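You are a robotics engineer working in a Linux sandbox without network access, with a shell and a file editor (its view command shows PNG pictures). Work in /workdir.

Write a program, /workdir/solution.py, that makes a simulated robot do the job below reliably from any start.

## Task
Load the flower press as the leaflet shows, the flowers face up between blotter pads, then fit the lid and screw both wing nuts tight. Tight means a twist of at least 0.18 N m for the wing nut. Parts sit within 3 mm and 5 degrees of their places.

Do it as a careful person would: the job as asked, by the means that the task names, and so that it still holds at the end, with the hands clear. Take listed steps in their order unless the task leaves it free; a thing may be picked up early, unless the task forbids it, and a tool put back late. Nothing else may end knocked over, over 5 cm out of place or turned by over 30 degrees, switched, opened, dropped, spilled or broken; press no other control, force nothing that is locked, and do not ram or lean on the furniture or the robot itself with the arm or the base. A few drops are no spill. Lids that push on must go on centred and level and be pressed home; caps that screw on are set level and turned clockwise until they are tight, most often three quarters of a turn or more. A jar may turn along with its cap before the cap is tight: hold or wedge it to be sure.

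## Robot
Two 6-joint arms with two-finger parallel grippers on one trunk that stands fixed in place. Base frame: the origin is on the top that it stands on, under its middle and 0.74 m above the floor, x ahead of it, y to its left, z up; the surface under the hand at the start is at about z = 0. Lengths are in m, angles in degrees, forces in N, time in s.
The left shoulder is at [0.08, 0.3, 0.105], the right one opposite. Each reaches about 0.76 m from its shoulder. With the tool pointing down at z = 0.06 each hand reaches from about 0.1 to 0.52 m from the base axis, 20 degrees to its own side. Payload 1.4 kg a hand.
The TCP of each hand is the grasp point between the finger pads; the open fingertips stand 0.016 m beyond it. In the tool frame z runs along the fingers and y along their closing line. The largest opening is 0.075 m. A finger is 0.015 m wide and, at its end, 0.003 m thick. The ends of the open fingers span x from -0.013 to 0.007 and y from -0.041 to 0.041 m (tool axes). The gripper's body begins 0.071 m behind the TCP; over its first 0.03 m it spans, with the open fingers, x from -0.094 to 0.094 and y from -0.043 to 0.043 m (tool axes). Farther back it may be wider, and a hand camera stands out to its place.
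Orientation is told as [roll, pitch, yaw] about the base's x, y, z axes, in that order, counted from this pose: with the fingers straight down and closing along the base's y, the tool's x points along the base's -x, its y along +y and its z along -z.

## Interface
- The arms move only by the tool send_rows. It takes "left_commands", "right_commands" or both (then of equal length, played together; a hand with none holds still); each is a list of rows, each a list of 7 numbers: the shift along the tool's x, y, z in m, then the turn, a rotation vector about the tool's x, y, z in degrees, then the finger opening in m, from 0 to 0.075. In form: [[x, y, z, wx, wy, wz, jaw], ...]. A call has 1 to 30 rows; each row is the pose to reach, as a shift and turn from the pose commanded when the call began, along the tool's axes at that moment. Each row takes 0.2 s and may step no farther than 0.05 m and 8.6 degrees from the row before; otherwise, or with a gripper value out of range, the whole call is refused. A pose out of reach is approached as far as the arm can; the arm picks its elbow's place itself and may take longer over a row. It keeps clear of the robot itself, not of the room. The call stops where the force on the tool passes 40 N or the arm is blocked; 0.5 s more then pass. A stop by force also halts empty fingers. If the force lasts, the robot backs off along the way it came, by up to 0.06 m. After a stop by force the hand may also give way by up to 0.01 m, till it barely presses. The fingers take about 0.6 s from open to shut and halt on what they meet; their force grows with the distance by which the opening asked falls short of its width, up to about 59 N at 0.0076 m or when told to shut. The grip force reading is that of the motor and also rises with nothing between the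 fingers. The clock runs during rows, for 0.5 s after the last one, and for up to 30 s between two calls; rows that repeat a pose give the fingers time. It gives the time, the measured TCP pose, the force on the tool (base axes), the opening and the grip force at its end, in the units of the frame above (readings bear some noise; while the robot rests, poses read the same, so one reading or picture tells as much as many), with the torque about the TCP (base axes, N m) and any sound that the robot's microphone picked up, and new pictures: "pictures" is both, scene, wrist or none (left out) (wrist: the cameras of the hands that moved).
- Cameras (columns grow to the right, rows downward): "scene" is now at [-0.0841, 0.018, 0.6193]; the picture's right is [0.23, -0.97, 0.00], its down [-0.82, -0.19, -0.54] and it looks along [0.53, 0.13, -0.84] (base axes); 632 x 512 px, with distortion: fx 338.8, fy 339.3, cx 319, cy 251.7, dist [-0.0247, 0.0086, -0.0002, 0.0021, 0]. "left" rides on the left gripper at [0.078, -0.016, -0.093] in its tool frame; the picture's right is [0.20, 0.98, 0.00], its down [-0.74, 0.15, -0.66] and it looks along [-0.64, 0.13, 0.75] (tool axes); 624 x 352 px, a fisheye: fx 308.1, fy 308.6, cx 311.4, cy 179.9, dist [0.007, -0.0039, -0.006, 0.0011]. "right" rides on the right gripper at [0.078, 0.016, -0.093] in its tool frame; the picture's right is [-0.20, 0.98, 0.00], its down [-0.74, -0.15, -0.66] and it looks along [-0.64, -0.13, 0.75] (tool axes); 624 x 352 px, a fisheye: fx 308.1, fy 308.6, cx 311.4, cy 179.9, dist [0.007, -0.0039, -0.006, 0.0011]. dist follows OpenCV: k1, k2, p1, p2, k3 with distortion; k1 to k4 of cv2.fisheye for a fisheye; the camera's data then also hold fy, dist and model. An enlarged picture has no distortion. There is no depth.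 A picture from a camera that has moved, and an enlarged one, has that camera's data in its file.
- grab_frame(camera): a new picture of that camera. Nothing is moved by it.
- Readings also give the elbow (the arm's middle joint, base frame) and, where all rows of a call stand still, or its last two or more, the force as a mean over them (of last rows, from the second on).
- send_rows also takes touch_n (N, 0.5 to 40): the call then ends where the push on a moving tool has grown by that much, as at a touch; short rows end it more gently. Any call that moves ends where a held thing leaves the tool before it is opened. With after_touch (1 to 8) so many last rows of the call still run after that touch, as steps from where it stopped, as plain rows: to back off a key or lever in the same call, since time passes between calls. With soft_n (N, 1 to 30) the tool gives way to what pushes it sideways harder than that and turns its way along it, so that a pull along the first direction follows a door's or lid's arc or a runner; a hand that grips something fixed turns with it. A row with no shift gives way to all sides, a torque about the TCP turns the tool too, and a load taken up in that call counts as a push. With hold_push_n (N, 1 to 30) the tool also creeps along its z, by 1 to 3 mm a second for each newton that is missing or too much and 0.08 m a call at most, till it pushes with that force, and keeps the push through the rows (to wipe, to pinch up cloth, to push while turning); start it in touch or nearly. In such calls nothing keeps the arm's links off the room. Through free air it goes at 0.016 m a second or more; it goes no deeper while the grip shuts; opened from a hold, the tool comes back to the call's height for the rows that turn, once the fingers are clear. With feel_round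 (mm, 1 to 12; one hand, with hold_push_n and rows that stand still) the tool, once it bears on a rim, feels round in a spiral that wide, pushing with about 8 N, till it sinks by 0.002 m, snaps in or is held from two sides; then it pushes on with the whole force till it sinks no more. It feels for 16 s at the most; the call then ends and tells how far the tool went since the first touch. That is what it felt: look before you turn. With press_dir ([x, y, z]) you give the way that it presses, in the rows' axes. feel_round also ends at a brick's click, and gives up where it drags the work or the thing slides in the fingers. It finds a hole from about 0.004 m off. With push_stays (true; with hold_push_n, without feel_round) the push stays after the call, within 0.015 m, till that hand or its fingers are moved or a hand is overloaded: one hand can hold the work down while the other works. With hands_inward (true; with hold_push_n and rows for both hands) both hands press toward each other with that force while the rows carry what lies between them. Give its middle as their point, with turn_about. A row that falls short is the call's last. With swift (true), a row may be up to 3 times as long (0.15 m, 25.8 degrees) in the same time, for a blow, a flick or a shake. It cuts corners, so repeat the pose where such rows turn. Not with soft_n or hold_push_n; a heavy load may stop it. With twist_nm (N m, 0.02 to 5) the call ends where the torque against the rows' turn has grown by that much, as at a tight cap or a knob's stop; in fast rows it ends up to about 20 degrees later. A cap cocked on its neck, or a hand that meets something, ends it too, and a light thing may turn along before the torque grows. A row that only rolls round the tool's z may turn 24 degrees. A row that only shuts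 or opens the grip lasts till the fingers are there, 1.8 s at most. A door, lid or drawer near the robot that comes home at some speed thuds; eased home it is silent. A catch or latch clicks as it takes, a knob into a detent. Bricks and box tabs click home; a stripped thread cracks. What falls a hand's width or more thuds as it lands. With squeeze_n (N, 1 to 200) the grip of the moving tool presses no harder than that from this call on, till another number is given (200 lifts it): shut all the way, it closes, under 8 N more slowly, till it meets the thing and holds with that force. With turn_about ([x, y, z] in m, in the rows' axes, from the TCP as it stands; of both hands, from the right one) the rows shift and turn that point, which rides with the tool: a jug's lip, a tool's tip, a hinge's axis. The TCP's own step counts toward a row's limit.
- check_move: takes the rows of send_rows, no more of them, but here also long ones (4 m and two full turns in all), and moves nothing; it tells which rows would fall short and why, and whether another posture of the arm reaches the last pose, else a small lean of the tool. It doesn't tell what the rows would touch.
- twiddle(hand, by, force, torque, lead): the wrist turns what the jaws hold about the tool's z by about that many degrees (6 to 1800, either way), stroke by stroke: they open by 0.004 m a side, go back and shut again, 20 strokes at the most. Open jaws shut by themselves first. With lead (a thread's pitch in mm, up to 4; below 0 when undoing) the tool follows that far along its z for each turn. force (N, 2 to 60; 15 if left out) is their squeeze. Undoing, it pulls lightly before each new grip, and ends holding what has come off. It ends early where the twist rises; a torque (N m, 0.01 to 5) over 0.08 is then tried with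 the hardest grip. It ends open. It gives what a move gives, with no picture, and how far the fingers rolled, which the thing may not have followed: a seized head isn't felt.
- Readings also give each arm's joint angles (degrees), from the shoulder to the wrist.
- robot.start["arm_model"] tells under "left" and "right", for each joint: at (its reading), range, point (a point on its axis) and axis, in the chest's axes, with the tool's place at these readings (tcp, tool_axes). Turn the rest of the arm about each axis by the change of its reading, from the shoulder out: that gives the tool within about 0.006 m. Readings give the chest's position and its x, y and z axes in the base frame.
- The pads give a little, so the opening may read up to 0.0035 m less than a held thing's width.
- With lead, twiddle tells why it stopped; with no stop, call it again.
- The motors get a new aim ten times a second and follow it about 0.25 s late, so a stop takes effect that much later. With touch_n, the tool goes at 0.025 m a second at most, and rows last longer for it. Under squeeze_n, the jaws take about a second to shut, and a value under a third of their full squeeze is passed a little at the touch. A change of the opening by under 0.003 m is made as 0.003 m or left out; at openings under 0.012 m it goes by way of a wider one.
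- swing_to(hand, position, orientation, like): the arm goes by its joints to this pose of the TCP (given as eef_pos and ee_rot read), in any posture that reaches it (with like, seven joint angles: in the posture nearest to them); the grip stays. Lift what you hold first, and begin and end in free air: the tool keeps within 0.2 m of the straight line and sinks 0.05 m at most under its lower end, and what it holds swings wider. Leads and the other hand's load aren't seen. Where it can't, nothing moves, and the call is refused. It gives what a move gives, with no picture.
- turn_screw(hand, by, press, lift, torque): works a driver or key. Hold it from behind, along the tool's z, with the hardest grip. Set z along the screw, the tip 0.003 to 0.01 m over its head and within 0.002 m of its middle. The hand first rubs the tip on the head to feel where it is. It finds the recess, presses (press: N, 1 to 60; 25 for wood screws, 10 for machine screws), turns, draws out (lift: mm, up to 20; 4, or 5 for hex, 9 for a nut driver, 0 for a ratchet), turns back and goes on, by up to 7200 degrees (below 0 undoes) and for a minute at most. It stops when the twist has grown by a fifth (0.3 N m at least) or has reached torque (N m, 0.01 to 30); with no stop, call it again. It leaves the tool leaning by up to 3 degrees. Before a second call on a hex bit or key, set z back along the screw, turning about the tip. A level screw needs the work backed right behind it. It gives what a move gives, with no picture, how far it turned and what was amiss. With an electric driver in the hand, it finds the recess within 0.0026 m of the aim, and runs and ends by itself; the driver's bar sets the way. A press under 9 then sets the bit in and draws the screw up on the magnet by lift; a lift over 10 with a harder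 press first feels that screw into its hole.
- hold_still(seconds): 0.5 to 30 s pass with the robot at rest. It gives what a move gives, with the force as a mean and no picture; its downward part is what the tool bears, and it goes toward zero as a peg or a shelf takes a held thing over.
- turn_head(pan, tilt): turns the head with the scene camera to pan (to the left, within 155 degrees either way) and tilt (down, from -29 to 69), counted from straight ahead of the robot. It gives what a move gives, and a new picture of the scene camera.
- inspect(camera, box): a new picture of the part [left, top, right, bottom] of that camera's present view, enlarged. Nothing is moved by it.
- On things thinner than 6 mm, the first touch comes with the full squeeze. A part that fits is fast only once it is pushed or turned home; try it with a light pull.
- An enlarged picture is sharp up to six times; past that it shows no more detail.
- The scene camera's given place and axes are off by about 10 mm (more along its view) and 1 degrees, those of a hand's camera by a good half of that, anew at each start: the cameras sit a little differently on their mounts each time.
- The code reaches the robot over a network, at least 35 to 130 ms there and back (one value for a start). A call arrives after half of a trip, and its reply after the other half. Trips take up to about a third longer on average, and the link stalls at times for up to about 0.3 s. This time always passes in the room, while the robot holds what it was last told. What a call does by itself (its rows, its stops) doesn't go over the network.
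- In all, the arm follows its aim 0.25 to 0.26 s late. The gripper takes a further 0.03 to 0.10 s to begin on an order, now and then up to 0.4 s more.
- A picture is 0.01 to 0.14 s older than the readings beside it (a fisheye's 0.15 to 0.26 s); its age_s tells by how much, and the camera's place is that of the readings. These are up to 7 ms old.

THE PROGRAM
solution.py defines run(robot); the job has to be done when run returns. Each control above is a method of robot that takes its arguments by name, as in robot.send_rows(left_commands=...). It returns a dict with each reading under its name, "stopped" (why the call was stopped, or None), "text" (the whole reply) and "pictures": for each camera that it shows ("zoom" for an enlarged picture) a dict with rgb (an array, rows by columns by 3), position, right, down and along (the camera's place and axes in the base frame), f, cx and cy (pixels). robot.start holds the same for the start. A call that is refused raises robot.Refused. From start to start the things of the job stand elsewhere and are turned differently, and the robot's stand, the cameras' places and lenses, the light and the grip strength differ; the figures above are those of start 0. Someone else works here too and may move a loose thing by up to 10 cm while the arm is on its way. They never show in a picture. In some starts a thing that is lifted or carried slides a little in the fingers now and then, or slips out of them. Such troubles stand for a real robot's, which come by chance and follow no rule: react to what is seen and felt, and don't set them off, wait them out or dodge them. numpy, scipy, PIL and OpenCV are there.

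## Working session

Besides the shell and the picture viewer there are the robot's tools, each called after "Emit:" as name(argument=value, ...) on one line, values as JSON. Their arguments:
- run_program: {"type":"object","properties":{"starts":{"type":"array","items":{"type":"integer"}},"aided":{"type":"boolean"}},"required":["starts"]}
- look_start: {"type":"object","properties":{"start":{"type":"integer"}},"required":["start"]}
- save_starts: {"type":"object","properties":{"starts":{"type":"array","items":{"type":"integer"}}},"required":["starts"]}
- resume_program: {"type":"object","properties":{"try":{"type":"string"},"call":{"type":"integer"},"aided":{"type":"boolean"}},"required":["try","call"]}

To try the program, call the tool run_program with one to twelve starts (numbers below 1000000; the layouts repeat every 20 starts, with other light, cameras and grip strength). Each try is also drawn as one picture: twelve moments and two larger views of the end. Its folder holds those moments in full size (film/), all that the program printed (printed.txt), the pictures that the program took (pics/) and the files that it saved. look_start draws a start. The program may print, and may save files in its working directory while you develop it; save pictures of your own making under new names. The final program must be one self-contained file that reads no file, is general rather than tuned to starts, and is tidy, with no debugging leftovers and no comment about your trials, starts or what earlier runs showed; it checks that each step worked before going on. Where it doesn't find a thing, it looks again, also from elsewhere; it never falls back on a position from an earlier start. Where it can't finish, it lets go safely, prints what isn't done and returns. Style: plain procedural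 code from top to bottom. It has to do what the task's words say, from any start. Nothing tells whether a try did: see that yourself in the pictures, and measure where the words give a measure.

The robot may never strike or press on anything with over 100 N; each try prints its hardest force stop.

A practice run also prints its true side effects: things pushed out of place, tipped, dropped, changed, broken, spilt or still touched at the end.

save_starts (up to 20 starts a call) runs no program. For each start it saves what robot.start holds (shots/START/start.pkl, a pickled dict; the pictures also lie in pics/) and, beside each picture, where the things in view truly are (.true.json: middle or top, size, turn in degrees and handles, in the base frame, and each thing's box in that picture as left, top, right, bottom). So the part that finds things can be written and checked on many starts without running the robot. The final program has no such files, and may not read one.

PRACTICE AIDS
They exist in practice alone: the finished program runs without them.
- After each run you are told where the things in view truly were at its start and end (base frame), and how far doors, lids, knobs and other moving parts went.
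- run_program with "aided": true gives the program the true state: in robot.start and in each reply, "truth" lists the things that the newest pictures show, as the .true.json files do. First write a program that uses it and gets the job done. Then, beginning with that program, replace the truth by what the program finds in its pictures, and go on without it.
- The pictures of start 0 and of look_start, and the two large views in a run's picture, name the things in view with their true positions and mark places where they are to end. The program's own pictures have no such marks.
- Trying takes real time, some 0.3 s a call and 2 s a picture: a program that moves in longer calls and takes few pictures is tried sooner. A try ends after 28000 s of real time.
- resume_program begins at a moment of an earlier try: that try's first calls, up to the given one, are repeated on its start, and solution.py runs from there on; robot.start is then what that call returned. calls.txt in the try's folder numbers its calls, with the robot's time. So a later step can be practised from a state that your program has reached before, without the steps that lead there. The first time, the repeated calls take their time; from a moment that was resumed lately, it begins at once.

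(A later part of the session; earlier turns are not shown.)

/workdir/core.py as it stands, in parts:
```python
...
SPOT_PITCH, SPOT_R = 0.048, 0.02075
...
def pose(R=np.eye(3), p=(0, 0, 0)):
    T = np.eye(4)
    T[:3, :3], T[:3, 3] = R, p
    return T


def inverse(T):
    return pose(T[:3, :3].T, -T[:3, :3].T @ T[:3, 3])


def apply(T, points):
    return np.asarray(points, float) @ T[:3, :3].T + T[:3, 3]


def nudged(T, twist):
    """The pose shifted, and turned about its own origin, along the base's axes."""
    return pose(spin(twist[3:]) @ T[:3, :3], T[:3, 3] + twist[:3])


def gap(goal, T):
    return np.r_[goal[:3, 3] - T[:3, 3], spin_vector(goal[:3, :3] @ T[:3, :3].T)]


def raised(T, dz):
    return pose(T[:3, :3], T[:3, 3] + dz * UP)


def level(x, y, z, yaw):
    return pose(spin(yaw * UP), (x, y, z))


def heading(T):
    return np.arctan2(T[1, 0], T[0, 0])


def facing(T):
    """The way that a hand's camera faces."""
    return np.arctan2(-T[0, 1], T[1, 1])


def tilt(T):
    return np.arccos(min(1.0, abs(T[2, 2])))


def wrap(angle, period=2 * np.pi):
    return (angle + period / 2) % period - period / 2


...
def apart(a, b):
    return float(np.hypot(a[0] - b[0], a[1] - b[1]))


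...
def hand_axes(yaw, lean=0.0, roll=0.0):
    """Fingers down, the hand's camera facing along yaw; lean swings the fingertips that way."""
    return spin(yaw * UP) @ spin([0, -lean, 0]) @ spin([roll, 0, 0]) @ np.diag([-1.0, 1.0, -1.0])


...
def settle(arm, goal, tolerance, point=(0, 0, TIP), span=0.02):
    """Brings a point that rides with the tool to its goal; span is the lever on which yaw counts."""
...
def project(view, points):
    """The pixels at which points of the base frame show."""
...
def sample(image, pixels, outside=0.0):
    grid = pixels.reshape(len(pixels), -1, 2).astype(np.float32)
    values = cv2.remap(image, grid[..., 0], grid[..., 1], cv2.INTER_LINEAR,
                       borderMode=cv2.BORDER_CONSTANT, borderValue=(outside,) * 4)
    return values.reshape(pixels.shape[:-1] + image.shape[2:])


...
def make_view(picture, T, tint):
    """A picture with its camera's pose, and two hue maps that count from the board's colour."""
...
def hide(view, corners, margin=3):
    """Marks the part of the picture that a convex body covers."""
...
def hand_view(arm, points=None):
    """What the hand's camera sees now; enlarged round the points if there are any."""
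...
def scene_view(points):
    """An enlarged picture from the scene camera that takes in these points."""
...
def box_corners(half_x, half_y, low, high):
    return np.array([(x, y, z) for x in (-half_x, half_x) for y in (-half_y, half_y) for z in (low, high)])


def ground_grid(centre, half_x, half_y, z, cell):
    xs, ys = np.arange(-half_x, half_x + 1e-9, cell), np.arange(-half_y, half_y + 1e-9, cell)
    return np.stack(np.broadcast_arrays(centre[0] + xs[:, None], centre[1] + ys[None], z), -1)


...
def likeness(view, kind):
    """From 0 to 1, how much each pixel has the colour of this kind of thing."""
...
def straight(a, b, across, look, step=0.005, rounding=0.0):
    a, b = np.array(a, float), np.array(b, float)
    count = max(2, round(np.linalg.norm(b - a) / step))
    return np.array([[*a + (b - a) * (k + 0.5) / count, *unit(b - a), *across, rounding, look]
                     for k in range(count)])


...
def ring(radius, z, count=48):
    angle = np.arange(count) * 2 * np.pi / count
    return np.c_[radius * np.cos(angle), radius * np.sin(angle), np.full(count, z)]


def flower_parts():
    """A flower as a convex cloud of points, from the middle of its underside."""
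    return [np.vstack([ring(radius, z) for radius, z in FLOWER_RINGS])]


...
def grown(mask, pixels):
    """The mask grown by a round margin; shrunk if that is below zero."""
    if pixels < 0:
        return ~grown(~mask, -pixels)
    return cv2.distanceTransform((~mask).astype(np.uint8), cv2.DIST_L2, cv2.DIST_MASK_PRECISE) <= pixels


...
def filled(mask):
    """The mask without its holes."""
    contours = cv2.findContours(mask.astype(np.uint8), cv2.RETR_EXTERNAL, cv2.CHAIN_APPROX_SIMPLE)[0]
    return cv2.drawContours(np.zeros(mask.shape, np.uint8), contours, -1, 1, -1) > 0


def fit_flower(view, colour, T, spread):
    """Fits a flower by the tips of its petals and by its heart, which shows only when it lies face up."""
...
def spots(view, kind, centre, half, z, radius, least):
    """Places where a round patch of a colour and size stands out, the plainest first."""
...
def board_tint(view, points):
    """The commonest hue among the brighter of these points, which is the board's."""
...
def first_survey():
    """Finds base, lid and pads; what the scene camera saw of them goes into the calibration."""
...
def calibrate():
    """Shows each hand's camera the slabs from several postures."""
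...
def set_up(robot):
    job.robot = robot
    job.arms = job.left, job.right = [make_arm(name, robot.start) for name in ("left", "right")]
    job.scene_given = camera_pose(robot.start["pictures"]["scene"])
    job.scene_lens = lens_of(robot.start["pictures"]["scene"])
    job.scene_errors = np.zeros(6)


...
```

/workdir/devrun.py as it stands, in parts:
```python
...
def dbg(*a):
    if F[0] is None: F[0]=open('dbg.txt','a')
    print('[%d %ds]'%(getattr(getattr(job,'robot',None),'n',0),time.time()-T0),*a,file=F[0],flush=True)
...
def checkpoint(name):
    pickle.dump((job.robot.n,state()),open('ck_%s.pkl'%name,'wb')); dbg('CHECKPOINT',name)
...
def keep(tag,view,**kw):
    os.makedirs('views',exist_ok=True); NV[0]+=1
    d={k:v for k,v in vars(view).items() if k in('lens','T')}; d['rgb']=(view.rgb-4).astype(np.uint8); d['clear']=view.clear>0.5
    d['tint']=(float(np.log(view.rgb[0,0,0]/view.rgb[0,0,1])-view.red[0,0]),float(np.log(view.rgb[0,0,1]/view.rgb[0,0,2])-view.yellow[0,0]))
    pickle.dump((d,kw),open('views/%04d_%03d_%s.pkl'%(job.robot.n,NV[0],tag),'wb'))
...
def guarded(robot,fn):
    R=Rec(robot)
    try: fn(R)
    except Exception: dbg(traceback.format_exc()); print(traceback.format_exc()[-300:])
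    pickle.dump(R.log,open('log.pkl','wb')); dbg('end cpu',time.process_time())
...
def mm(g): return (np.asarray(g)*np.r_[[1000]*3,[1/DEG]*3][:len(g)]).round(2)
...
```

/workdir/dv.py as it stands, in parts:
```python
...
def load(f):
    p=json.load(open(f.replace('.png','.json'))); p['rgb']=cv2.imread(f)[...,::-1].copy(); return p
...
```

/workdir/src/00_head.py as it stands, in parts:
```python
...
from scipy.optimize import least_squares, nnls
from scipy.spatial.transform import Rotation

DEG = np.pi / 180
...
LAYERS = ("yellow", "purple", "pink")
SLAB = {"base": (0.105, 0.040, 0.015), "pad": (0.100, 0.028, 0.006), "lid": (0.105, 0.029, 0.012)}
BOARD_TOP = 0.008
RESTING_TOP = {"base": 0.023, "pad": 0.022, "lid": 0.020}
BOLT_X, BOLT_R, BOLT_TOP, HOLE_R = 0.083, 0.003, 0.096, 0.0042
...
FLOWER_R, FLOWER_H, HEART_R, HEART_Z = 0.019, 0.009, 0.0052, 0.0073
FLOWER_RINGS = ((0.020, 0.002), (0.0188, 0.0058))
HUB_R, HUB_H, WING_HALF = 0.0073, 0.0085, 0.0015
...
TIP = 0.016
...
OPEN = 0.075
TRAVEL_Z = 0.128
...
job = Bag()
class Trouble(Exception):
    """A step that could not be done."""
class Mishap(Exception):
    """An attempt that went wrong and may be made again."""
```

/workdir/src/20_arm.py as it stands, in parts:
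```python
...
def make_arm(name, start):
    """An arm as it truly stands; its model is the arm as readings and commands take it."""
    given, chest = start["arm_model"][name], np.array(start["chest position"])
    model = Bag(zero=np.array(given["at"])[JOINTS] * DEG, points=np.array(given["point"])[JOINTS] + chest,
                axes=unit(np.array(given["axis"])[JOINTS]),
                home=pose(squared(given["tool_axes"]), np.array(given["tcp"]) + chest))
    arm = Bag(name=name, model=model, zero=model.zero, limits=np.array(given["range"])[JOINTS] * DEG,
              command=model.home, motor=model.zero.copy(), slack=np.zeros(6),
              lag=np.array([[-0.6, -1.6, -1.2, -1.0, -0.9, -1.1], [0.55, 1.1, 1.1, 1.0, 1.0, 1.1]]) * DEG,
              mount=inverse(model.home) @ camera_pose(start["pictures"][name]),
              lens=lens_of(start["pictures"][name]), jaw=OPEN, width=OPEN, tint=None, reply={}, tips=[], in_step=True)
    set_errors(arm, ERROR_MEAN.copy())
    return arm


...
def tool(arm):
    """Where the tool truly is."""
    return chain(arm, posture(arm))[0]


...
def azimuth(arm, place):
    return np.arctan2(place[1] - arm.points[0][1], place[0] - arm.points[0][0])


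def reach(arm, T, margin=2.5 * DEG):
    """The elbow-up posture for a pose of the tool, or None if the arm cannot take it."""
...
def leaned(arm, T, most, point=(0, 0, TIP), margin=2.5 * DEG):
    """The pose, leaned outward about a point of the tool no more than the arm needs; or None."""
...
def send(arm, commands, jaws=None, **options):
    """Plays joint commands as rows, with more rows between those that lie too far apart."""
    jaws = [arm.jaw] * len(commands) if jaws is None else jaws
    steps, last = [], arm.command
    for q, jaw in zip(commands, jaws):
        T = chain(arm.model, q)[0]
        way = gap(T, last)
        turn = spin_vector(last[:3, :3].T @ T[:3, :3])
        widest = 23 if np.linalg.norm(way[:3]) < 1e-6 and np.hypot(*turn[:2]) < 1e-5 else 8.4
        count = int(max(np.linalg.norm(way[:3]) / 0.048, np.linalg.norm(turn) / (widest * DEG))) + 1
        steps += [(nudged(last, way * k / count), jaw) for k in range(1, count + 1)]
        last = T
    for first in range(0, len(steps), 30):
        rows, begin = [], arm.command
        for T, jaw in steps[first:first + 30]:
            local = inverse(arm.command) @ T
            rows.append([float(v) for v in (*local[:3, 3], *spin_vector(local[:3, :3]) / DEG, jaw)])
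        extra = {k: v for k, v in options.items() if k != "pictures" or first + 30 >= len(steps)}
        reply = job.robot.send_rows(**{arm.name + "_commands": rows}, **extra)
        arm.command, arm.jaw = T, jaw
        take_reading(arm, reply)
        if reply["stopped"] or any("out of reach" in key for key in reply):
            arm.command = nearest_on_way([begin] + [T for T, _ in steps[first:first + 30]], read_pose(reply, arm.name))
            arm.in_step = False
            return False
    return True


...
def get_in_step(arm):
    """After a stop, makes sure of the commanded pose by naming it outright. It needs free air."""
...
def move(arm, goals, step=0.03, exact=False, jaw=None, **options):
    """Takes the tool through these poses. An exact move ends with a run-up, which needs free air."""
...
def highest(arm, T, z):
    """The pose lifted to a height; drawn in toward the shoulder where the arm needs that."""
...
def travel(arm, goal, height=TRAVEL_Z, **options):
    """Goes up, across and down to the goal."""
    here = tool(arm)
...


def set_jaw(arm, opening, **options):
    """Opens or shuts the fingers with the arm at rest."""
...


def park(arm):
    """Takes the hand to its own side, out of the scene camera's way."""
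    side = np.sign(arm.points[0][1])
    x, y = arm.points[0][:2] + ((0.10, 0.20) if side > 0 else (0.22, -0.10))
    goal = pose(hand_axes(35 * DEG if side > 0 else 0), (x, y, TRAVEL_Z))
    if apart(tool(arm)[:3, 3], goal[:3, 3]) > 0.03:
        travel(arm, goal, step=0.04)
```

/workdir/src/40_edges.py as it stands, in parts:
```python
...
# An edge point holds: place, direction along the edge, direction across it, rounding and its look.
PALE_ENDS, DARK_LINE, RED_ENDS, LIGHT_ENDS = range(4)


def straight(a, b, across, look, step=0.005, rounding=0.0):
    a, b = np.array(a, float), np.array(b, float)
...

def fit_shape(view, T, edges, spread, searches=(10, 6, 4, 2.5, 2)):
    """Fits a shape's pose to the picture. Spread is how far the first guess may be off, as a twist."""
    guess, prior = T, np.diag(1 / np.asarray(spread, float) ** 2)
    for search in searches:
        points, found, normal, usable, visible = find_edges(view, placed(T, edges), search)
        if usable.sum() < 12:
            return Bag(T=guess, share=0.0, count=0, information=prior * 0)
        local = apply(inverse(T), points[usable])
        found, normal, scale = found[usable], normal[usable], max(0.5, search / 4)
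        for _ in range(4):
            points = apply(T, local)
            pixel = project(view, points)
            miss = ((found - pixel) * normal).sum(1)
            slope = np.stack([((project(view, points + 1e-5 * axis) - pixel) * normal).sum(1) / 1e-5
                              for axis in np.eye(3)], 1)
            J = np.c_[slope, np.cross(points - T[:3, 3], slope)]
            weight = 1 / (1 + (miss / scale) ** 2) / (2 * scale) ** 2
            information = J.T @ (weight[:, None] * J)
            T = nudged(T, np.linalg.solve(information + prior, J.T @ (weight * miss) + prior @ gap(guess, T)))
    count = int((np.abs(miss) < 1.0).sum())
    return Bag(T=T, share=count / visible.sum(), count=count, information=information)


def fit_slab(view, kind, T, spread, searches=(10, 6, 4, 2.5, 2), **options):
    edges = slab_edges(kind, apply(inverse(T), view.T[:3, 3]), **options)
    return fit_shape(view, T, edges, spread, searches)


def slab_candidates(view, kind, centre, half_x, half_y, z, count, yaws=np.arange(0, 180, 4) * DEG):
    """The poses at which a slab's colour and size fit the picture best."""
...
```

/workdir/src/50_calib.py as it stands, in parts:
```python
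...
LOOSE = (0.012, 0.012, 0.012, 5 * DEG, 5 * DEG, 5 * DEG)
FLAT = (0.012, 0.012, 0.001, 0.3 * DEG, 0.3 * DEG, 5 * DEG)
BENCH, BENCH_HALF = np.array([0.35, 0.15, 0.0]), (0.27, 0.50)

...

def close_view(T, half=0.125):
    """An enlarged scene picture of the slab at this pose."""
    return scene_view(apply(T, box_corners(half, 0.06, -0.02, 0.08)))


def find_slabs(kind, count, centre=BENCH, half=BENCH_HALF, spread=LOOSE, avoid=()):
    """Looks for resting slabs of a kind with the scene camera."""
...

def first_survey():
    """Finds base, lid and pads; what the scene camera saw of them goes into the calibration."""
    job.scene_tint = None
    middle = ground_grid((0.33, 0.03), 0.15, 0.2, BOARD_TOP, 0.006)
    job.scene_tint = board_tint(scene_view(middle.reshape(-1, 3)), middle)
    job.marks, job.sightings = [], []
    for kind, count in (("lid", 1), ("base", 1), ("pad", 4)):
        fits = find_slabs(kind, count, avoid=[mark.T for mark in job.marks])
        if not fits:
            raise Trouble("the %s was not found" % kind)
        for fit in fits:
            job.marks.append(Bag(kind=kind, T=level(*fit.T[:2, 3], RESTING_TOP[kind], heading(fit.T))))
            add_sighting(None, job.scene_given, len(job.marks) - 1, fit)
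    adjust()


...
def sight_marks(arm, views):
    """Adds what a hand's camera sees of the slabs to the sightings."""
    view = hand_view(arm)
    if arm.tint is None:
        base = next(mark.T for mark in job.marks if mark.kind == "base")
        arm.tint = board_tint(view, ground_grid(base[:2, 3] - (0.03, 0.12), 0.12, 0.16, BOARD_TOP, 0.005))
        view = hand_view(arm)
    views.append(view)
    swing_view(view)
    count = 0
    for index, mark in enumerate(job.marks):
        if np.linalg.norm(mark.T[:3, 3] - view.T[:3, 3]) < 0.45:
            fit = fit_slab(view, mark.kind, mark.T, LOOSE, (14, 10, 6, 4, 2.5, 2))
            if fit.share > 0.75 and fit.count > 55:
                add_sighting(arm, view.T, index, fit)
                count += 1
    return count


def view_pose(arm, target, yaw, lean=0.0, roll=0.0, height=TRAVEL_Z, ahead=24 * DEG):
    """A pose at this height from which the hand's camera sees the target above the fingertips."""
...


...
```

```bash
cd /workdir && sed -i 's/FLOWER_RINGS = ((0.020, 0.002), (0.0188, 0.0058))/FLOWER_RINGS = ((0.0194, 0.002), (0.01825, 0.0058))/' src/00_head.py && python - <<'E'
s=open('/workdir/src/50_calib.py').read()
a=s.index('def close_view'); b=s.index('def first_survey')
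s=s[:a]+'''def find_slabs(look, kind, count, avoid=(), top=None):
    """Looks for slabs of a kind that lie on the bench, or at about the height top."""
    wide = look(box_corners(BENCH_HALF[0] + 0.05, BENCH_HALF[1] + 0.05, 0, 0.02) + BENCH)
    found = []
    for guess in slab_candidates(wide, kind, BENCH, *BENCH_HALF, top or RESTING_TOP[kind], count + 3):
        if len(found) < count and all(apart(guess[:3, 3], T[:3, 3]) > 0.04 for T in [*avoid, *(f.T for f in found)]):
            view = look(apply(guess, box_corners(0.125, 0.06, -0.02, 0.08)))
            fit = fit_slab(view, kind, guess, LOOSE, WIDE_SEARCH)
            if fit.share > 0.6 and fit.count > 60:
                found.append(fit)
    return found


'''+s[b:]
s=s.replace("fits = find_slabs(kind, count, avoid=[mark.T for mark in job.marks])","fits = find_slabs(scene_view, kind, count, [mark.T for mark in job.marks])")
s=s.replace("FLAT = (0.012, 0.012, 0.001, 0.3 * DEG, 0.3 * DEG, 5 * DEG)\n","")
s=s.replace("fit_slab(view, mark.kind, mark.T, LOOSE, (14, 10, 6, 4, 2.5, 2))","fit_slab(view, mark.kind, mark.T, LOOSE)")
open('/workdir/src/50_calib.py','w').write(s)
s=open('/workdir/src/40_edges.py').read()
s=s.replace("PALE_ENDS, DARK_LINE, RED_ENDS, LIGHT_ENDS = range(4)\n","PALE_ENDS, DARK_LINE, RED_ENDS, LIGHT_ENDS = range(4)\nSEARCH = (14, 10, 6, 4, 2.5, 2)\nWIDE_SEARCH = (24, 16, 10, 6, 4, 2.5, 2)\n")
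s=s.replace("def fit_shape(view, T, edges, spread, searches=(10, 6, 4, 2.5, 2)):","def fit_shape(view, T, edges, spread, searches):").replace("searches=(10, 6, 4, 2.5, 2), **options","searches=SEARCH, **options")
open('/workdir/src/40_edges.py','w').write(s)
E
cat > src/55_bench.py <<'E'
# ---------------------------------------------------------------- what lies on the bench

def lookouts():
    """Ways to look at the bench, each more thorough than the last; they take points and give a view."""
    yield scene_view
    for arm in job.arms:
        park(arm)
    yield scene_view
    for arm, places in ((job.left, ((0.25, 0.45), (0.45, 0.35), (0.4, 0.1), (0.18, 0.05))),
                        (job.right, ((0.42, -0.1), (0.25, -0.1), (0.35, -0.3)))):
        for place in places:
            goal = leaned(arm, view_pose(arm, np.r_[place, 0], azimuth(arm, place), 10 * DEG, height=0.15), 30 * DEG)
            if goal is not None and travel(arm, goal, exact=True, jaw=OPEN):
                yield lambda points: hand_view(arm, points)
        park(arm)


def survey(look):
    """Brings the lists of loose flowers and nuts up to date wherever the bench can be seen."""
    centre, half = np.array([0.33, 0.03, 0.0]), (0.28, 0.39)
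    view = look(box_corners(*half, 0, 0.02) + centre)
    hide(view, apply(job.press, box_corners(0.1, 0.028, 0, job.stack + FLOWER_H)))
    for side in job.nuts_on:
        hide(view, apply(job.press, box_corners(0.02, 0.02, job.stack, job.stack + 0.03) + (side * BOLT_X, 0, 0)))
    seen = [Bag(kind=colour, p=spot.p) for colour in LAYERS for spot in spots(view, colour, centre, half, 0.013, 0.017, 0.6)]
    seen += [Bag(kind="nut", p=spot.p) for spot in spots(view, "brass", centre, half, 0.015, 0.009, 0.3)
             if all(apart(spot.p, thing.p) > 0.026 for thing in seen)]
    hidden = [thing for thing in job.things if all(apart(thing.p, other.p) > 0.03 for other in seen)
              and sample(view.clear, project(view, ring(0.025, 0, 8) + thing.p)[:, None]).min() < 0.5]
    job.things = seen + hidden
    keep("survey", view, things=job.things)
    return view


def failures_at(place):
    return sum(apart(place, other) < 0.02 for other in job.failures)


def find_thing(kind):
    """The loose flower of this colour, or the nut, that is easiest to take."""
    best = None
    for look in lookouts():
        survey(look)
        found = [thing for thing in job.things if thing.kind == kind and failures_at(thing.p) < 5]
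        best = min(found, key=lambda thing: apart(thing.p, job.left.points[0]) + failures_at(thing.p), default=None)
        if best is not None and (failures_at(best.p) == 0 or look is not scene_view or job.left.parked):
            return best
    if best is None:
        raise Trouble("no %s was found" % (kind if kind == "nut" else kind + " flower"))
    return best


def map_board(view):
    """Notes the places that lie well inside the board's outline."""
    cell = 0.005
    grid = ground_grid((0.35, 0.0), 0.28, 0.3, BOARD_TOP, cell)
    bare = grown(sample(likeness(view, "board") * view.clear, project(view, grid)) > 0.5, -2.5)
    labels = cv2.connectedComponents(bare.astype(np.uint8))[1]
    if not bare.any():
        raise Trouble("the board was not found")
    board = filled(grown(grown(np.pad(labels == np.bincount(labels[bare]).argmax(), 20), 15), -20))
    job.board = grid[board[20:-20, 20:-20]]


def slab_points(kind, z):
    length, width, _ = SLAB[kind]
    return np.array([(x, y, z) for x in np.linspace(-length, length, 19) for y in np.linspace(-width, width, 7)])


def obstacles(ignore=None):
    """Points all over what stands on the bench."""
    bolts = [(x, 0, z) for x in (-BOLT_X, BOLT_X) for z in np.linspace(0, BOLT_TOP - RESTING_TOP["base"], 9)]
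    points = [apply(job.press, np.vstack([slab_points("base", 0), slab_points("pad", job.stack), bolts]))]
    points += [apply(T, slab_points(kind, 0)) for kind, poses in job.slabs.items() for T in poses]
    for thing in job.things + job.layer:
        if thing is not ignore:
            radius, z = (0.016, 0.008) if thing.kind == "nut" else (FLOWER_R, 0.004)
            points += [ring(radius, z, 16) + thing.p, ring(radius / 2, z, 6) + thing.p]
    return np.vstack(points)


def hand_gap(T, jaw, points):
    """How near a hand comes to these points, or to the leaflet that leans away behind the kit."""
    x, y, z = apply(inverse(T), points[points[:, 2] > apply(T, (0, 0, TIP))[2] - 0.001]).T
    up, aside = TIP - z, np.abs(y)
    body = np.max([np.abs(x) - 0.094, aside - 0.043, z + 0.071], 0)
    fingers = np.max([-up, x - 0.007, -0.8 * (x + 0.005 + 0.7 * up), 0.01 - aside, aside - jaw / 2 - 0.003 - 0.25 * up], 0)
    corners = apply(T, box_corners(0.094, 0.043, -0.071, -0.071))
    leaflet = 0.8 * (job.back + 0.7 * corners[:, 2] - corners[:, 0]).min()
    return min(np.minimum(body, fingers).min(), max(leaflet, 0) + 0.006)


def free_place():
    """A clear place on the board that both hands reach well."""
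    room = cKDTree(obstacles()[:, :2]).query(job.board[:, :2])[0]
    far = np.max([np.linalg.norm(job.board[:, :2] - arm.points[0][:2], axis=1) for arm in job.arms], 0)
    press = np.linalg.norm(np.maximum(np.abs(apply(inverse(job.press), job.board))[:, :2] - SLAB["base"][:2], 0), axis=1)
    cost = (0.1 * far + np.maximum(0, far - 0.42) + 8 * np.maximum(0, 0.04 - room) + 2 * np.maximum(0, 0.07 - press)
            + 0.02 * np.array([failures_at(place) for place in job.board]))
    return job.board[cost.argmin()]


def hand_over(place, tip_z, yaw, lean=0.0):
    """The tool's pose with the lowest corners of its fingertips at a height, round a place."""
    R = hand_axes(yaw, lean)
    grip = np.r_[place[:2], tip_z + 0.003 + 0.005 * np.sin(abs(lean))]
    return pose(R, grip - R @ (0, 0, TIP - 0.003))


def easiest_grip(arm, place, tip_z, jaw, leans, ignore=None, dislike=lambda yaw: 0.0):
    """The best pose for a hand round a place, clear of other things and in reach; or None."""
    points, way, options = obstacles(ignore), azimuth(arm, place), []
    for turn in np.arange(-120, 121, 5) * DEG:
        for lean in leans:
            grip = hand_over(place, tip_z, way + turn, lean)
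            gap_ = hand_gap(grip, jaw, points)
            cost = 0.1 * abs(turn) + 3 * lean + 100 * max(0, 0.008 - gap_) + 500 * max(0, 0.002 - gap_)
            options.append((cost + dislike(way + turn), len(options), grip))
    return next((grip for _, _, grip in sorted(options)
                 if all(reach(arm, raised(grip, dz), 6 * DEG) is not None for dz in (0.04, 0))), None)


def carry(arm, goal, **options):
    """Takes the hand to a pose, staying low where its way does not lead past the press."""
    way = np.linspace(tool(arm)[:3, 3], goal[:3, 3], 12)
    near = np.abs(apply(inverse(job.press), way))[:, :2] < (0.19, 0.125)
    return travel(arm, goal, TRAVEL_Z if near.all(1).any() or job.cloth(way) else 0.07, **options)


def lower(arm, goal, **options):
    """Goes straight and slowly to a pose; gives how far above it the tool has stopped."""
    if not move(arm, [goal], step=0.004, **options):
        raise Mishap("the hand was stopped")
    return tool(arm)[2, 3] - goal[2, 3]


def back_off(arm):
    """Opens the fingers a little and lifts the hand clear."""
    if arm.jaw < arm.width - 0.001 or arm.jaw == 0:
        set_jaw(arm, min(OPEN, arm.width + 0.014))
    here = tool(arm)
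    way = [T for T in (raised(here, 0.025), highest(arm, here, TRAVEL_Z))
           if T[2, 3] < TRAVEL_Z + 0.001 and reach(arm, T, 1.2 * DEG) is not None]
    if way:
        move(arm, way, step=0.015)
    get_in_step(arm)


def attempts(count, what):
    """Counts the attempts at a step, and gives the step up after the last."""
    yield from range(count)
    raise Trouble(what)
E
sed -i 's/ or job.cloth(way)//' src/55_bench.py
sed -i 's/^from scipy.spatial.transform import Rotation/from scipy.spatial import cKDTree\nfrom scipy.spatial.transform import Rotation/' src/00_head.py
python - <<'E'
s=open('/workdir/src/20_arm.py').read()
s=s.replace("tips=[], in_step=True)","tips=[], in_step=True,\n              parked=False)")
s=s.replace('''    steps, last = [], arm.command
''','''    steps, last, arm.parked = [], arm.command, False
''')
s=s.replace('''    if apart(tool(arm)[:3, 3], goal[:3, 3]) > 0.03:
        travel(arm, goal, step=0.04)
''','''    if not arm.parked:
        arm.parked = travel(arm, goal, step=0.04)
''')
open('/workdir/src/20_arm.py','w').write(s)
E
cat build.sh
```

```text
#!/bin/bash
cd /workdir && cat src/*.py | python3 -c "import sys; print(sys.stdin.read().rstrip())" > core.py && python3 -c "import core"
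```

```bash
cd /workdir && cat > src/60_slabs.py <<'E'
# ---------------------------------------------------------------- the press, its pads and its lid

NEAR = (0.004, 0.004, 0.001, 0.3 * DEG, 0.3 * DEG, 2 * DEG)
ON_TOP = (0.003, 0.003, 0.003, 2 * DEG, 2 * DEG, 2 * DEG)
HELD = (0.006, 0.006, 0.004, 6 * DEG, 6 * DEG, 4 * DEG)


def set_press(T):
    """Notes the base's pose, with its x the way the left hand faces when it works there."""
    way = azimuth(job.left, T[:2, 3]) - 20 * DEG
    job.press = level(*T[:2, 3], RESTING_TOP["base"], way + wrap(heading(T) - way, np.pi))


def stack_top():
    return RESTING_TOP["base"] + job.stack


def find_press():
    """Looks for a press that has been moved, by the slab on its top."""
    for look in lookouts():
        loose = [T for poses in job.slabs.values() for T in poses]
        for fit in find_slabs(look, job.top_kind, 2, loose, stack_top()):
            if abs(fit.T[2, 3] - stack_top()) < 0.01:
                set_press(fit.T)
                park(job.right)
                return
    raise Trouble("the press was not found")


def look_at_press():
    """Finds the base anew with the left hand's camera, and gives the view."""
    arm = job.left
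    for _ in attempts(3, "the press could not be made out"):
        goal = hand_over(apply(job.press, (-0.075, 0, 0)), TRAVEL_Z - TIP, heading(job.press))
        travel(arm, leaned(arm, goal, 30 * DEG) if reach(arm, goal) is None else goal, exact=True, jaw=OPEN)
        view = hand_view(arm, apply(job.press, box_corners(0.115, 0.05, -0.015, 0.075)))
        keep("press", view, T=job.press, stack=job.stack)
        rim = Bag(**vars(view))
        if job.stack:
            hide(rim, apply(job.press, box_corners(0.1, 0.028, 0, job.stack + FLOWER_H)), 4)
        fit = fit_slab(rim, "base", job.press, NEAR, bolts_from=job.stack)
        dbg("press %.2f" % fit.share, fit.count, mm(gap(fit.T, job.press)))
        if fit.share > 0.6 and fit.count > 30:
            set_press(fit.T)
            return view
        find_press()


def next_slab(kind):
    """The pose of the loose pad or lid that is to go on next."""
    if not job.slabs[kind]:
        for look in lookouts():
            job.slabs[kind] = [fit.T for fit in find_slabs(look, kind, 4 if kind == "pad" else 1, [job.press])]
            if job.slabs[kind]:
                break
        else:
            raise Trouble("the %s was not found" % kind)
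        park(job.right)
    job.slabs[kind].sort(key=lambda T: (failures_at(T[:3, 3]), apart(T[:3, 3], job.left.points[0])))
    return job.slabs[kind].pop(0)


def slab_grip(arm, kind, T):
    """The pose in which a hand takes a resting slab across its middle."""
    floor = BOARD_TOP if T[2, 3] - SLAB[kind][2] > 0.004 else 0.0
    depth = min(0.0075 if kind == "pad" else 0.0095, T[2, 3] - floor - 0.0015)
    turned = T @ level(0, 0, 0, 0 if T[:3, 0] @ job.press[:3, 0] > 0 else np.pi)
    for yaw in (0, np.pi):
        grip = turned @ hand_over((0, 0), -depth, yaw)
        if all(reach(arm, raised(grip, dz), 4 * DEG) is not None for dz in (0, 0.04)):
            return grip
    raise Trouble("the %s lies out of reach" % kind)


def flattened(T):
    """The pose made level if it is nearly so."""
    return level(*T[:3, 3], heading(T)) if tilt(T) < 2 * DEG else T


def take_slab(kind, T):
    """Picks up a pad or the lid, and gives its pose in the hand."""
    arm = job.left
    travel(arm, raised(slab_grip(arm, kind, flattened(T)), 0.035), exact=True, jaw=OPEN)
    view = hand_view(arm, apply(T, box_corners(0.11, 0.04, -0.005, 0.005)))
    fit = fit_slab(view, kind, T, LOOSE, WIDE_SEARCH)
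    keep("take_" + kind, view, T0=T, T=fit.T)
    dbg("take", kind, "%.2f" % fit.share, fit.count, mm(gap(fit.T, T)))
    if fit.share < 0.7:
        raise Mishap("the %s is no longer where it was" % kind)
    grip = slab_grip(arm, kind, flattened(fit.T))
    settle(arm, raised(grip, 0.016), 0.001, span=0.04)
    if lower(arm, grip) > 0.003:
        raise Mishap("a finger landed on something")
    dbg("at grip", mm(gap(grip, tool(arm))))
    width = set_jaw(arm, 0.0, squeeze_n=20)
    dbg("width", width, arm.reply["left_grasp_force"])
    if abs(width - 2 * SLAB[kind][1] + 0.001) > 0.004:
        raise Mishap("the %s was not gripped" % kind)
    return inverse(tool(arm)) @ fit.T


def slab_in_hand(kind, hold):
    """Looks how the held slab sits in the hand now."""
    arm = job.left
    T = tool(arm) @ hold
    view = hand_view(arm, apply(T, box_corners(0.11, 0.035, -0.01, 0.01)))
    fit = fit_slab(view, kind, T, HELD, WIDE_SEARCH)
    keep("held_" + kind, view, T0=T, T=fit.T)
    dbg("held", kind, "%.2f" % fit.share, fit.count, mm(gap(fit.T, T)))
    if fit.share < 0.6:
        raise Mishap("the %s has slid in the hand" % kind)
    return inverse(tool(arm)) @ fit.T


def over_press(kind, hold, underside):
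    """The tool's pose that holds the slab level and true to the bolts, with its underside at a height."""
    T = level(*job.press[:2, 3], underside + SLAB[kind][2], heading(job.press))
    return T @ level(0, 0, 0, 0 if hold[0, 0] < 0 else np.pi) @ inverse(hold)


def fit_over_bolts(kind, hold):
    """Carries the held slab to the press, threads it on both bolts and sets it down."""
    arm = job.left
    via = arm.points[0][:2] + (0.25, 0.02)
    here = tool(arm)
    way = [raised(here, 0.02), highest(arm, here, TRAVEL_Z + 0.004)]
    hover = over_press(kind, hold, BOLT_TOP + 0.014)
    if abs(wrap(facing(here) - facing(hover))) > 45 * DEG:
        way += [pose(T[:3, :3], np.r_[via, TRAVEL_Z + 0.004]) for T in (here, hover)]
    if not move(arm, way + [hover], step=0.025, exact=True):
        raise Mishap("the %s slipped out" % kind)
    for attempt in attempts(6, "the %s would not go over the bolts" % kind):
        hold = slab_in_hand(kind, hold)
        aside = np.r_[0.0012 * (attempt > 1) * np.array([np.cos(attempt * np.pi / 2), np.sin(attempt * np.pi / 2)]), np.zeros(4)]
        ok = settle(arm, nudged(over_press(kind, hold, BOLT_TOP + 0.003), aside), 0.0005, hold[:3, 3], BOLT_X)
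        dbg("settled", ok, mm(gap(over_press(kind, hold, BOLT_TOP + 0.003) @ hold, tool(arm) @ hold)))
        lower(arm, nudged(over_press(kind, hold, BOLT_TOP - 0.009), aside))
        dbg("first", mm(gap(over_press(kind, hold, BOLT_TOP - 0.009) @ hold, tool(arm) @ hold)))
        hold = slab_in_hand(kind, hold)
        if apply(tool(arm) @ hold, [(x, 0, -SLAB[kind][2]) for x in (-BOLT_X, BOLT_X)])[:, 2].max() < BOLT_TOP - 0.004:
            break
        dbg("MISSED")
        keep("scene_miss", scene_view(apply(job.press, box_corners(0.125, 0.06, -0.02, 0.08))), T=tool(arm) @ hold, press=job.press)
        lower(arm, raised(tool(arm), 0.015))
        move(arm, [over_press(kind, hold, BOLT_TOP + 0.014)], exact=True)
    goal = over_press(kind, hold, stack_top() + (0.002 if job.stack == 0 else 0.0005 + FLOWER_H * bool(job.layer)))
    lower(arm, goal)
    dbg("down", mm(gap(goal @ hold, tool(arm) @ hold)))
    set_jaw(arm, 0.068)
    lower(arm, pose(goal[:3, :3], np.r_[goal[:2, 3], TRAVEL_Z]))


def slab_is_on(kind):
    """Looks whether a new slab lies true on the stack, and notes it if so."""
    below = job.stack
    job.stack += SLAB[kind][2] + FLOWER_H * bool(job.layer)
    view = look_at_press()
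    fit = fit_slab(view, kind, raised(job.press, job.stack), ON_TOP, holes=False)
    off = gap(fit.T, raised(job.press, job.stack))
    dbg("on top", kind, "%.2f" % fit.share, fit.count, mm(off))
    if fit.share < 0.7 or np.abs(off[:2]).max() > 0.003 or abs(off[2]) > 0.004 or tilt(fit.T) > 3 * DEG:
        job.stack = below
        return False
    job.top_kind, job.layer = kind, []
    return True


def add_slab(kind):
    for _ in attempts(6, "the %s could not be fitted" % kind):
        look_at_press()
        T = next_slab(kind)
        try:
            fit_over_bolts(kind, take_slab(kind, T))
        except Mishap as mishap:
            dbg("MISHAP", mishap)
            job.failures.append(T[:3, 3])
            job.slabs[kind] = []
            back_off(job.left)
        if slab_is_on(kind):
            return
        raise Trouble("dev stop")


E
cat > src/70_flowers.py <<'E'
# ---------------------------------------------------------------- flowers

LYING = (0.006, 0.006, 0.005, 20 * DEG, 20 * DEG, 1e-3)
LEVEL = (0.004, 0.004, 0.0002, 0.5 * DEG, 0.5 * DEG, 1e-3)
PINCHED = (0.004, 0.004, 0.001, 8 * DEG, 8 * DEG, 1e-3)
FLOWER_MIDDLE = np.array([0, 0, FLOWER_H / 2])
FLOWER_JAW = 0.052
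FLOWER_SQUEEZE = 3
LEANS = np.arange(0, 31, 5) * DEG


def see_flower(arm, colour, T, spread):
    """Fits a flower near this pose in a close picture from a hand; None if there is none."""
    view = hand_view(arm, box_corners(0.04, 0.04, -0.008, 0.015) + T[:3, 3])
    near = spots(view, colour, T[:3, 3], (0.02, 0.02), T[2, 3] + 0.005, 0.017, 0.35)
    if not near:
        keep("noflower", view, T=T, colour=colour)
        return None
    fit = fit_flower(view, colour, pose(T[:3, :3], np.r_[near[0].p[:2], T[2, 3]]), spread)
    keep("flower", view, T0=T, T=fit.T, colour=colour)
    dbg("see", colour, "%.2f %.2f %.3f" % (fit.cover, fit.snug, fit.heart), mm(gap(fit.T, T)), mm(fit.T[:3, 3]), "tilt %.0f" % (tilt(fit.T) / DEG))
    fit.view = view
    return fit if fit.cover > 0.85 and fit.snug > 0.45 else None


def flower_grip(arm, flower, T, leans=LEANS):
    """The pose in which a hand takes a flower; a tilted one is taken across its slope."""
    tilted, middle, now = tilt(T) > 8 * DEG, apply(T, FLOWER_MIDDLE), facing(tool(arm))
    tip_z = max(BOARD_TOP + 0.0005, middle[2] - 0.003) if tilted else T[2, 3] + 0.0015
    close, failures = apart(tool(arm)[:3, 3], middle) < 0.04, failures_at(middle)

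    def dislike(yaw):
        slope = abs(T[:3, 2] @ (-np.sin(yaw), np.cos(yaw), 0)) * tilted
        return 12 * slope + 0.4 * close * abs(wrap(yaw - now)) + 0.2 * min(failures, 1) * np.cos(2 * yaw + 2 * failures)

    return easiest_grip(arm, middle, tip_z, FLOWER_JAW, leans, flower, dislike)


def take_flower(arm, flower):
    """Picks a loose flower up with a light grip; gives its pose in the hand."""
    T = pose(p=flower.p - FLOWER_MIDDLE)
    grip = flower_grip(arm, flower, T)
    for _ in range(3):
        if grip is None:
            raise Mishap("the flower lies out of reach")
        travel(arm, raised(grip, 0.035), TRAVEL_Z if apart(tool(arm)[:3, 3], flower.p) > 0.04 else 0, exact=True, jaw=FLOWER_JAW)
        fit = see_flower(arm, flower.kind, T, LYING)
        if fit is None:
            raise Mishap("the flower is no longer where it was")
        T = fit.T
        if tilt(T) < 8 * DEG:
            z = min((0, BOARD_TOP, RESTING_TOP["pad"], stack_top()), key=lambda z: abs(z - T[2, 3]))
            T = fit_flower(fit.view, flower.kind, pose(p=np.r_[T[:2, 3], z]), LEVEL).T
        flower.p, grip = apply(T, FLOWER_MIDDLE), flower_grip(arm, flower, T)
        if grip is not None and np.linalg.norm(gap(grip, tool(arm))[3:]) < 12 * DEG:
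            break
    settle(arm, raised(grip, 0.013), 0.0012)
    if lower(arm, grip) > 0.004:
        raise Mishap("a finger landed on something")
    dbg("at grip", mm(gap(grip, tool(arm))))
    width = set_jaw(arm, 0.0, squeeze_n=FLOWER_SQUEEZE)
    dbg("width", width, arm.reply[arm.name + "_grasp_force"])
    if not 0.027 < width < 0.042:
        raise Mishap("the flower was not gripped")
    job.things = [thing for thing in job.things if thing is not flower]
    hold = inverse(tool(arm)) @ T
    hold[1, 3] -= apply(hold, FLOWER_MIDDLE)[1]
    return hold


def set_flower_down(arm, colour, hold, place, R):
    """Carries the held flower to a place, with the hand's axes R, and lets it go there."""
    def goal():
        lowest = min((apply(hold, np.vstack([ring(0.016, 0), ring(0.016, FLOWER_H)])) @ R.T)[:, 2].min(),
                     (box_corners(0.005, 0.025, 0, TIP) @ R.T)[:, 2].min() - 0.0005)
        return pose(R, np.r_[place[:2] - (R @ apply(hold, FLOWER_MIDDLE))[:2], place[2] + 0.0005 - lowest])

    if not carry(arm, raised(goal(), 0.016), exact=True, step=0.025):
        raise Mishap("the flower slipped out")
    fit = see_flower(arm, colour, tool(arm) @ hold, PINCHED)
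    if fit is None or arm.width < 0.02:
        raise Mishap("the flower slipped out")
    hold = inverse(tool(arm)) @ fit.T
    if place[2] > BOARD_TOP:
        settle(arm, raised(goal(), 0.006), 0.0008)
    lower(arm, goal())
    dbg("set down", mm(gap(goal(), tool(arm))))
    set_jaw(arm, FLOWER_JAW)
    lower(arm, raised(goal(), 0.03))


def pass_flower(arm, colour, hold):
    """Lays the held flower flat on the board where the left hand can take it straight."""
    place, now = free_place(), facing(tool(arm))
    lean = np.arcsin(tool(arm)[:3, 2] @ (np.cos(now), np.sin(now), 0))
    grip = easiest_grip(arm, place, BOARD_TOP + 0.0015, FLOWER_JAW, [lean])
    if grip is None:
        raise Mishap("there is no way to put the flower down")
    dbg("pass to", place, "lean %.0f" % (lean / DEG))
    set_flower_down(arm, colour, hold, place, grip[:3, :3])
    job.things.append(Bag(kind=colour, p=place + FLOWER_MIDDLE))


def fetch_flower(flower, place):
    """Brings a flower to its place on the pad, or first to where the left hand can take it straight."""
    left, right = job.arms
    straight_ = flower_grip(left, flower, pose(p=flower.p - FLOWER_MIDDLE), [0]) is not None
    arm = left if straight_ else sorted(job.arms, key=lambda a: apart(flower.p, a.points[0]))[failures_at(flower.p) // 2 % 2]
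    park(right if arm is left else left)
    dbg("flower", flower.kind, flower.p, arm.name, len(job.things))
    try:
        hold = take_flower(arm, flower)
        if arm is left and tilt(hold) < 6 * DEG and tilt(tool(arm)) < 3 * DEG:
            set_flower_down(arm, flower.kind, hold, place, hand_axes(heading(job.press)))
            return True
        pass_flower(arm, flower.kind, hold)
    except Mishap as mishap:
        dbg("MISHAP", mishap)
        job.failures.append(flower.p)
        job.things = [thing for thing in job.things if thing is not flower]
        back_off(arm)
        park(arm)
        return True
    park(right)
    return False


def look_at_layer(colour):
    """Looks at the top pad; gives the places that are still empty and the flowers that lie amiss."""
    view, top = look_at_press(), raised(job.press, job.stack)
    near = [spot.p for spot in spots(view, colour, top[:3, 3], (0.12, 0.12), top[2, 3] + 0.005, 0.017, 0.5)
            if np.all(np.abs(apply(inverse(top), spot.p)[:2]) < SLAB["pad"][:2])]
    bare = Bag(**vars(view))
    for p in near:
        hide(bare, flower_parts()[0] * 1.1 + p - FLOWER_MIDDLE)
    pad = fit_slab(bare, "pad", top, ON_TOP, holes=False)
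    dbg("pad %.2f" % pad.share, pad.count, mm(gap(pad.T, top)))
    if pad.share > 0.6:
        top = nudged(top, gap(pad.T, top) * (0.5, 0.5, 1, 0, 0, 0.5))
    places = [apply(top, (k * SPOT_PITCH, 0, 0)) for k in (-1, 0, 1)]
    job.layer, strays = [], []
    for p in near:
        fit = fit_flower(view, colour, pose(p=np.r_[p[:2], top[2, 3]]), (0.004, 0.004, 0.0003, 10 * DEG, 10 * DEG, 1e-3))
        flower = Bag(kind=colour, p=apply(fit.T, FLOWER_MIDDLE))
        off = min(apart(flower.p, place) for place in places)
        dbg("  laid %.2f %.2f %.3f" % (fit.cover, fit.snug, fit.heart), mm(apply(inverse(top), flower.p)), "tilt %.0f" % (tilt(fit.T) / DEG))
        (job.layer if off < 0.0018 and tilt(fit.T) < 10 * DEG else strays).append(flower)
    return [place for place in places if all(apart(flower.p, place) > 0.01 for flower in job.layer)], strays


def add_flowers(colour):
    changed = True
    for _ in attempts(24, "the %s flowers could not all be laid" % colour):
        if changed:
            empty, strays = look_at_layer(colour)
        if not empty:
            return
        if strays and changed:
            job.things += strays
            changed = fetch_flower(strays[0], min(empty, key=lambda place: apart(place, strays[0].p)))
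        else:
            changed = fetch_flower(find_thing(colour), empty[0])


E
cat > src/90_run.py <<'E'
# ---------------------------------------------------------------- the job

def take_stock():
    """Notes where the kit lies, once the arms are calibrated."""
    job.stack, job.top_kind, job.layer, job.things, job.nuts_on, job.failures = 0.0, "base", [], [], [], []
    job.slabs = {kind: [mark.T for mark in job.marks if mark.kind == kind] for kind in ("pad", "lid")}
    job.back = max(mark.T[0, 3] for mark in job.marks) + 0.047
    set_press(next(mark.T for mark in job.marks if mark.kind == "base"))
    map_board(survey(scene_view))
E
./build.sh; cat > solution.py <<'E'
import sys; sys.path.insert(0,'/workdir')
from devrun import *
def main(R):
    set_up(R); first_survey(); calibrate()
    dbg('misfit',job.misfit.round(1)); checkpoint('cal')
    take_stock(); dbg('things',[(t.kind,tuple(t.p[:2].round(3).tolist())) for t in job.things])
    for n,colour in enumerate(LAYERS):
        add_slab('pad'); checkpoint('pad%d'%n)
        add_flowers(colour); checkpoint('layer%d'%n)
    add_slab('pad'); checkpoint('pad3')
    add_slab('lid'); checkpoint('lid')
def run(robot): guarded(robot,main)
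E
cat > tmp/t_survey.py <<'E'
from devrun import *
core.keep=lambda *a,**k:None
class FR:
    def __init__(s,st): s.start=st
ims=[]
for s in range(20):
    st=pickle.load(open('shots/%d/start.pkl'%s,'rb')); set_up(FR(st))
    th=json.load(open(glob.glob('shots/%d/pics/*scene.true.json'%s)[0]))['things']
    def look(points):
        return make_view(st['pictures']['scene'],job.scene_given,job.scene_tint)
    job.scene_tint=None; middle=ground_grid((0.33,0.03),0.15,0.2,BOARD_TOP,0.006); job.scene_tint=board_tint(look(0),middle)
    b=[o for o in th if o['name']=='press base'][0]
    job.stack=0;job.nuts_on=[];job.things=[];job.layer=[];job.failures=[];job.slabs={'lid':[level(*o['centre'],o['yaw']*DEG) for o in th if o['name']=='press lid']}
    set_press(level(*b['centre'],b['yaw']*DEG))
    v=survey(look); map_board(v); p=free_place()
    kinds=[t.kind for t in job.things]
    print(s,[kinds.count(k) for k in LAYERS+('nut',)],p[:2].round(3),job.board.min(0)[:2].round(3),job.board.max(0)[:2].round(3),[tuple(t.p[:2].round(3).tolist()) for t in job.things if t.kind=='nut'])
E
python tmp/t_survey.py
```

```text
0 [3, 3, 3, 7] [ 0.21  -0.065] [ 0.21 -0.18] [0.47 0.27] [(0.236, 0.084), (0.238, 0.166), (0.216, -0.324), (0.346, -0.262), (0.386, -0.29), (0.29, -0.266), (0.266, -0.288)]
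1 [3, 3, 3, 7] [ 0.23  -0.025] [ 0.185 -0.19 ] [0.44  0.255] [(0.216, 0.068), (0.214, 0.164), (0.196, -0.336), (0.408, 0.026), (0.326, -0.272), (0.408, 0.068), (0.364, -0.3)]
2 [3, 3, 3, 5] [0.195 0.   ] [ 0.195 -0.13 ] [0.465 0.275] [(0.232, 0.134), (0.232, 0.252), (0.466, 0.274), (0.344, -0.216), (0.196, -0.294)]
3 [3, 3, 3, 7] [0.14 0.  ] [ 0.12 -0.19] [0.45 0.27] [(0.214, 0.17), (0.206, 0.092), (0.188, -0.338), (0.32, -0.274), (0.358, -0.302), (0.268, -0.276), (0.24, -0.298)]
4 [3, 3, 3, 5] [0.19 0.05] [ 0.19 -0.18] [0.455 0.255] [(0.238, 0.084), (0.226, 0.176), (0.2, -0.32), (0.326, -0.26), (0.364, -0.286)]
5 [3, 3, 3, 5] [0.115 0.   ] [ 0.1 -0.2] [0.445 0.25 ] [(0.214, 0.062), (0.226, 0.174), (0.194, -0.35), (0.324, -0.28), (0.364, -0.308)]
6 [3, 3, 3, 8] [0.3  0.01] [ 0.235 -0.135] [0.505 0.275] [(0.28, 0.128), (0.282, 0.224), (0.224, -0.352), (0.382, -0.22), (0.234, -0.302), (0.418, -0.248), (0.304, -0.242), (0.332, -0.224)]
7 [3, 3, 3, 11] [ 0.19  -0.045] [ 0.18  -0.185] [0.425 0.27 ] [(0.198, 0.154), (0.216, 0.052), (0.188, -0.328), (0.402, 0.164), (0.402, 0.198), (0.4, 0.088), (0.358, -0.294), (0.4, 0.058), (0.316, -0.264), (0.29, 0.024), (0.29, 0.066)]
8 [3, 3, 3, 8] [0.21 0.  ] [ 0.21 -0.2 ] [0.475 0.265] [(0.236, 0.058), (0.238, 0.168), (0.21, -0.354), (0.44, 0.054), (0.474, 0.206), (0.44, 0.084), (0.352, -0.284), (0.392, -0.314)]
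9 [3, 3, 3, 5] [ 0.245 -0.045] [ 0.19  -0.185] [0.46 0.26] [(0.234, 0.076), (0.234, 0.176), (0.206, -0.326), (0.336, -0.268), (0.374, -0.296)]
10 [3, 2, 3, 10] [ 0.28  -0.055] [ 0.185 -0.195] [0.445 0.26 ] [(0.216, 0.07), (0.214, 0.166), (0.194, -0.344), (0.406, 0.21), (0.328, -0.276), (0.408, 0.048), (0.44, 0.204), (0.368, -0.302), (0.248, -0.302), (0.406, 0.162)]
11 [3, 3, 3, 7] [ 0.175 -0.085] [ 0.17  -0.165] [0.42  0.265] [(0.194, 0.086), (0.206, 0.174), (0.186, -0.312), (0.308, -0.248), (0.346, -0.274), (0.26, -0.252), (0.392, 0.218)]
12 [3, 3, 3, 5] [0.195 0.   ] [ 0.17 -0.19] [0.45  0.245] [(0.21, 0.072), (0.208, 0.168), (0.19, -0.342), (0.364, -0.302), (0.324, -0.274)]
13 [3, 3, 3, 5] [0.16 0.  ] [ 0.16 -0.19] [0.455 0.27 ] [(0.224, 0.078), (0.226, 0.176), (0.192, -0.334), (0.326, -0.272), (0.366, -0.3)]
14 [3, 3, 3, 6] [0.16 0.  ] [ 0.155 -0.195] [0.455 0.265] [(0.22, 0.174), (0.228, 0.09), (0.19, -0.348), (0.328, -0.278), (0.368, -0.306), (0.278, -0.28)]
15 [3, 3, 3, 10] [ 0.225 -0.02 ] [ 0.14 -0.2 ] [0.435 0.245] [(0.208, 0.062), (0.194, 0.17), (0.182, -0.352), (0.316, -0.284), (0.354, -0.31), (0.282, 0.018), (0.236, -0.31), (0.26, -0.288), (0.402, 0.206), (0.434, 0.194)]
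16 [3, 3, 3, 9] [0.245 0.   ] [ 0.245 -0.075] [0.515 0.275] [(0.288, 0.188), (0.308, 0.308), (0.224, -0.296), (0.238, -0.238), (0.386, -0.16), (0.34, -0.164), (0.422, -0.188), (0.308, -0.182), (0.292, -0.348)]
17 [3, 3, 3, 7] [ 0.18 -0.08] [ 0.18 -0.18] [0.425 0.265] [(0.208, 0.074), (0.208, 0.17), (0.182, -0.328), (0.31, -0.264), (0.348, -0.29), (0.256, -0.268), (0.278, 0.056)]
18 [3, 3, 3, 10] [ 0.275 -0.025] [ 0.23  -0.195] [0.485 0.245] [(0.26, 0.062), (0.26, 0.158), (0.45, 0.074), (0.45, 0.106), (0.334, 0.05), (0.334, 0.018), (0.226, -0.354), (0.368, -0.278), (0.452, 0.04), (0.292, -0.302)]
19 [3, 2, 3, 4] [ 0.2  -0.07] [ 0.155 -0.19 ] [0.46 0.27] [(0.222, 0.076), (0.222, 0.178), (0.194, -0.344), (0.332, -0.276)]
```

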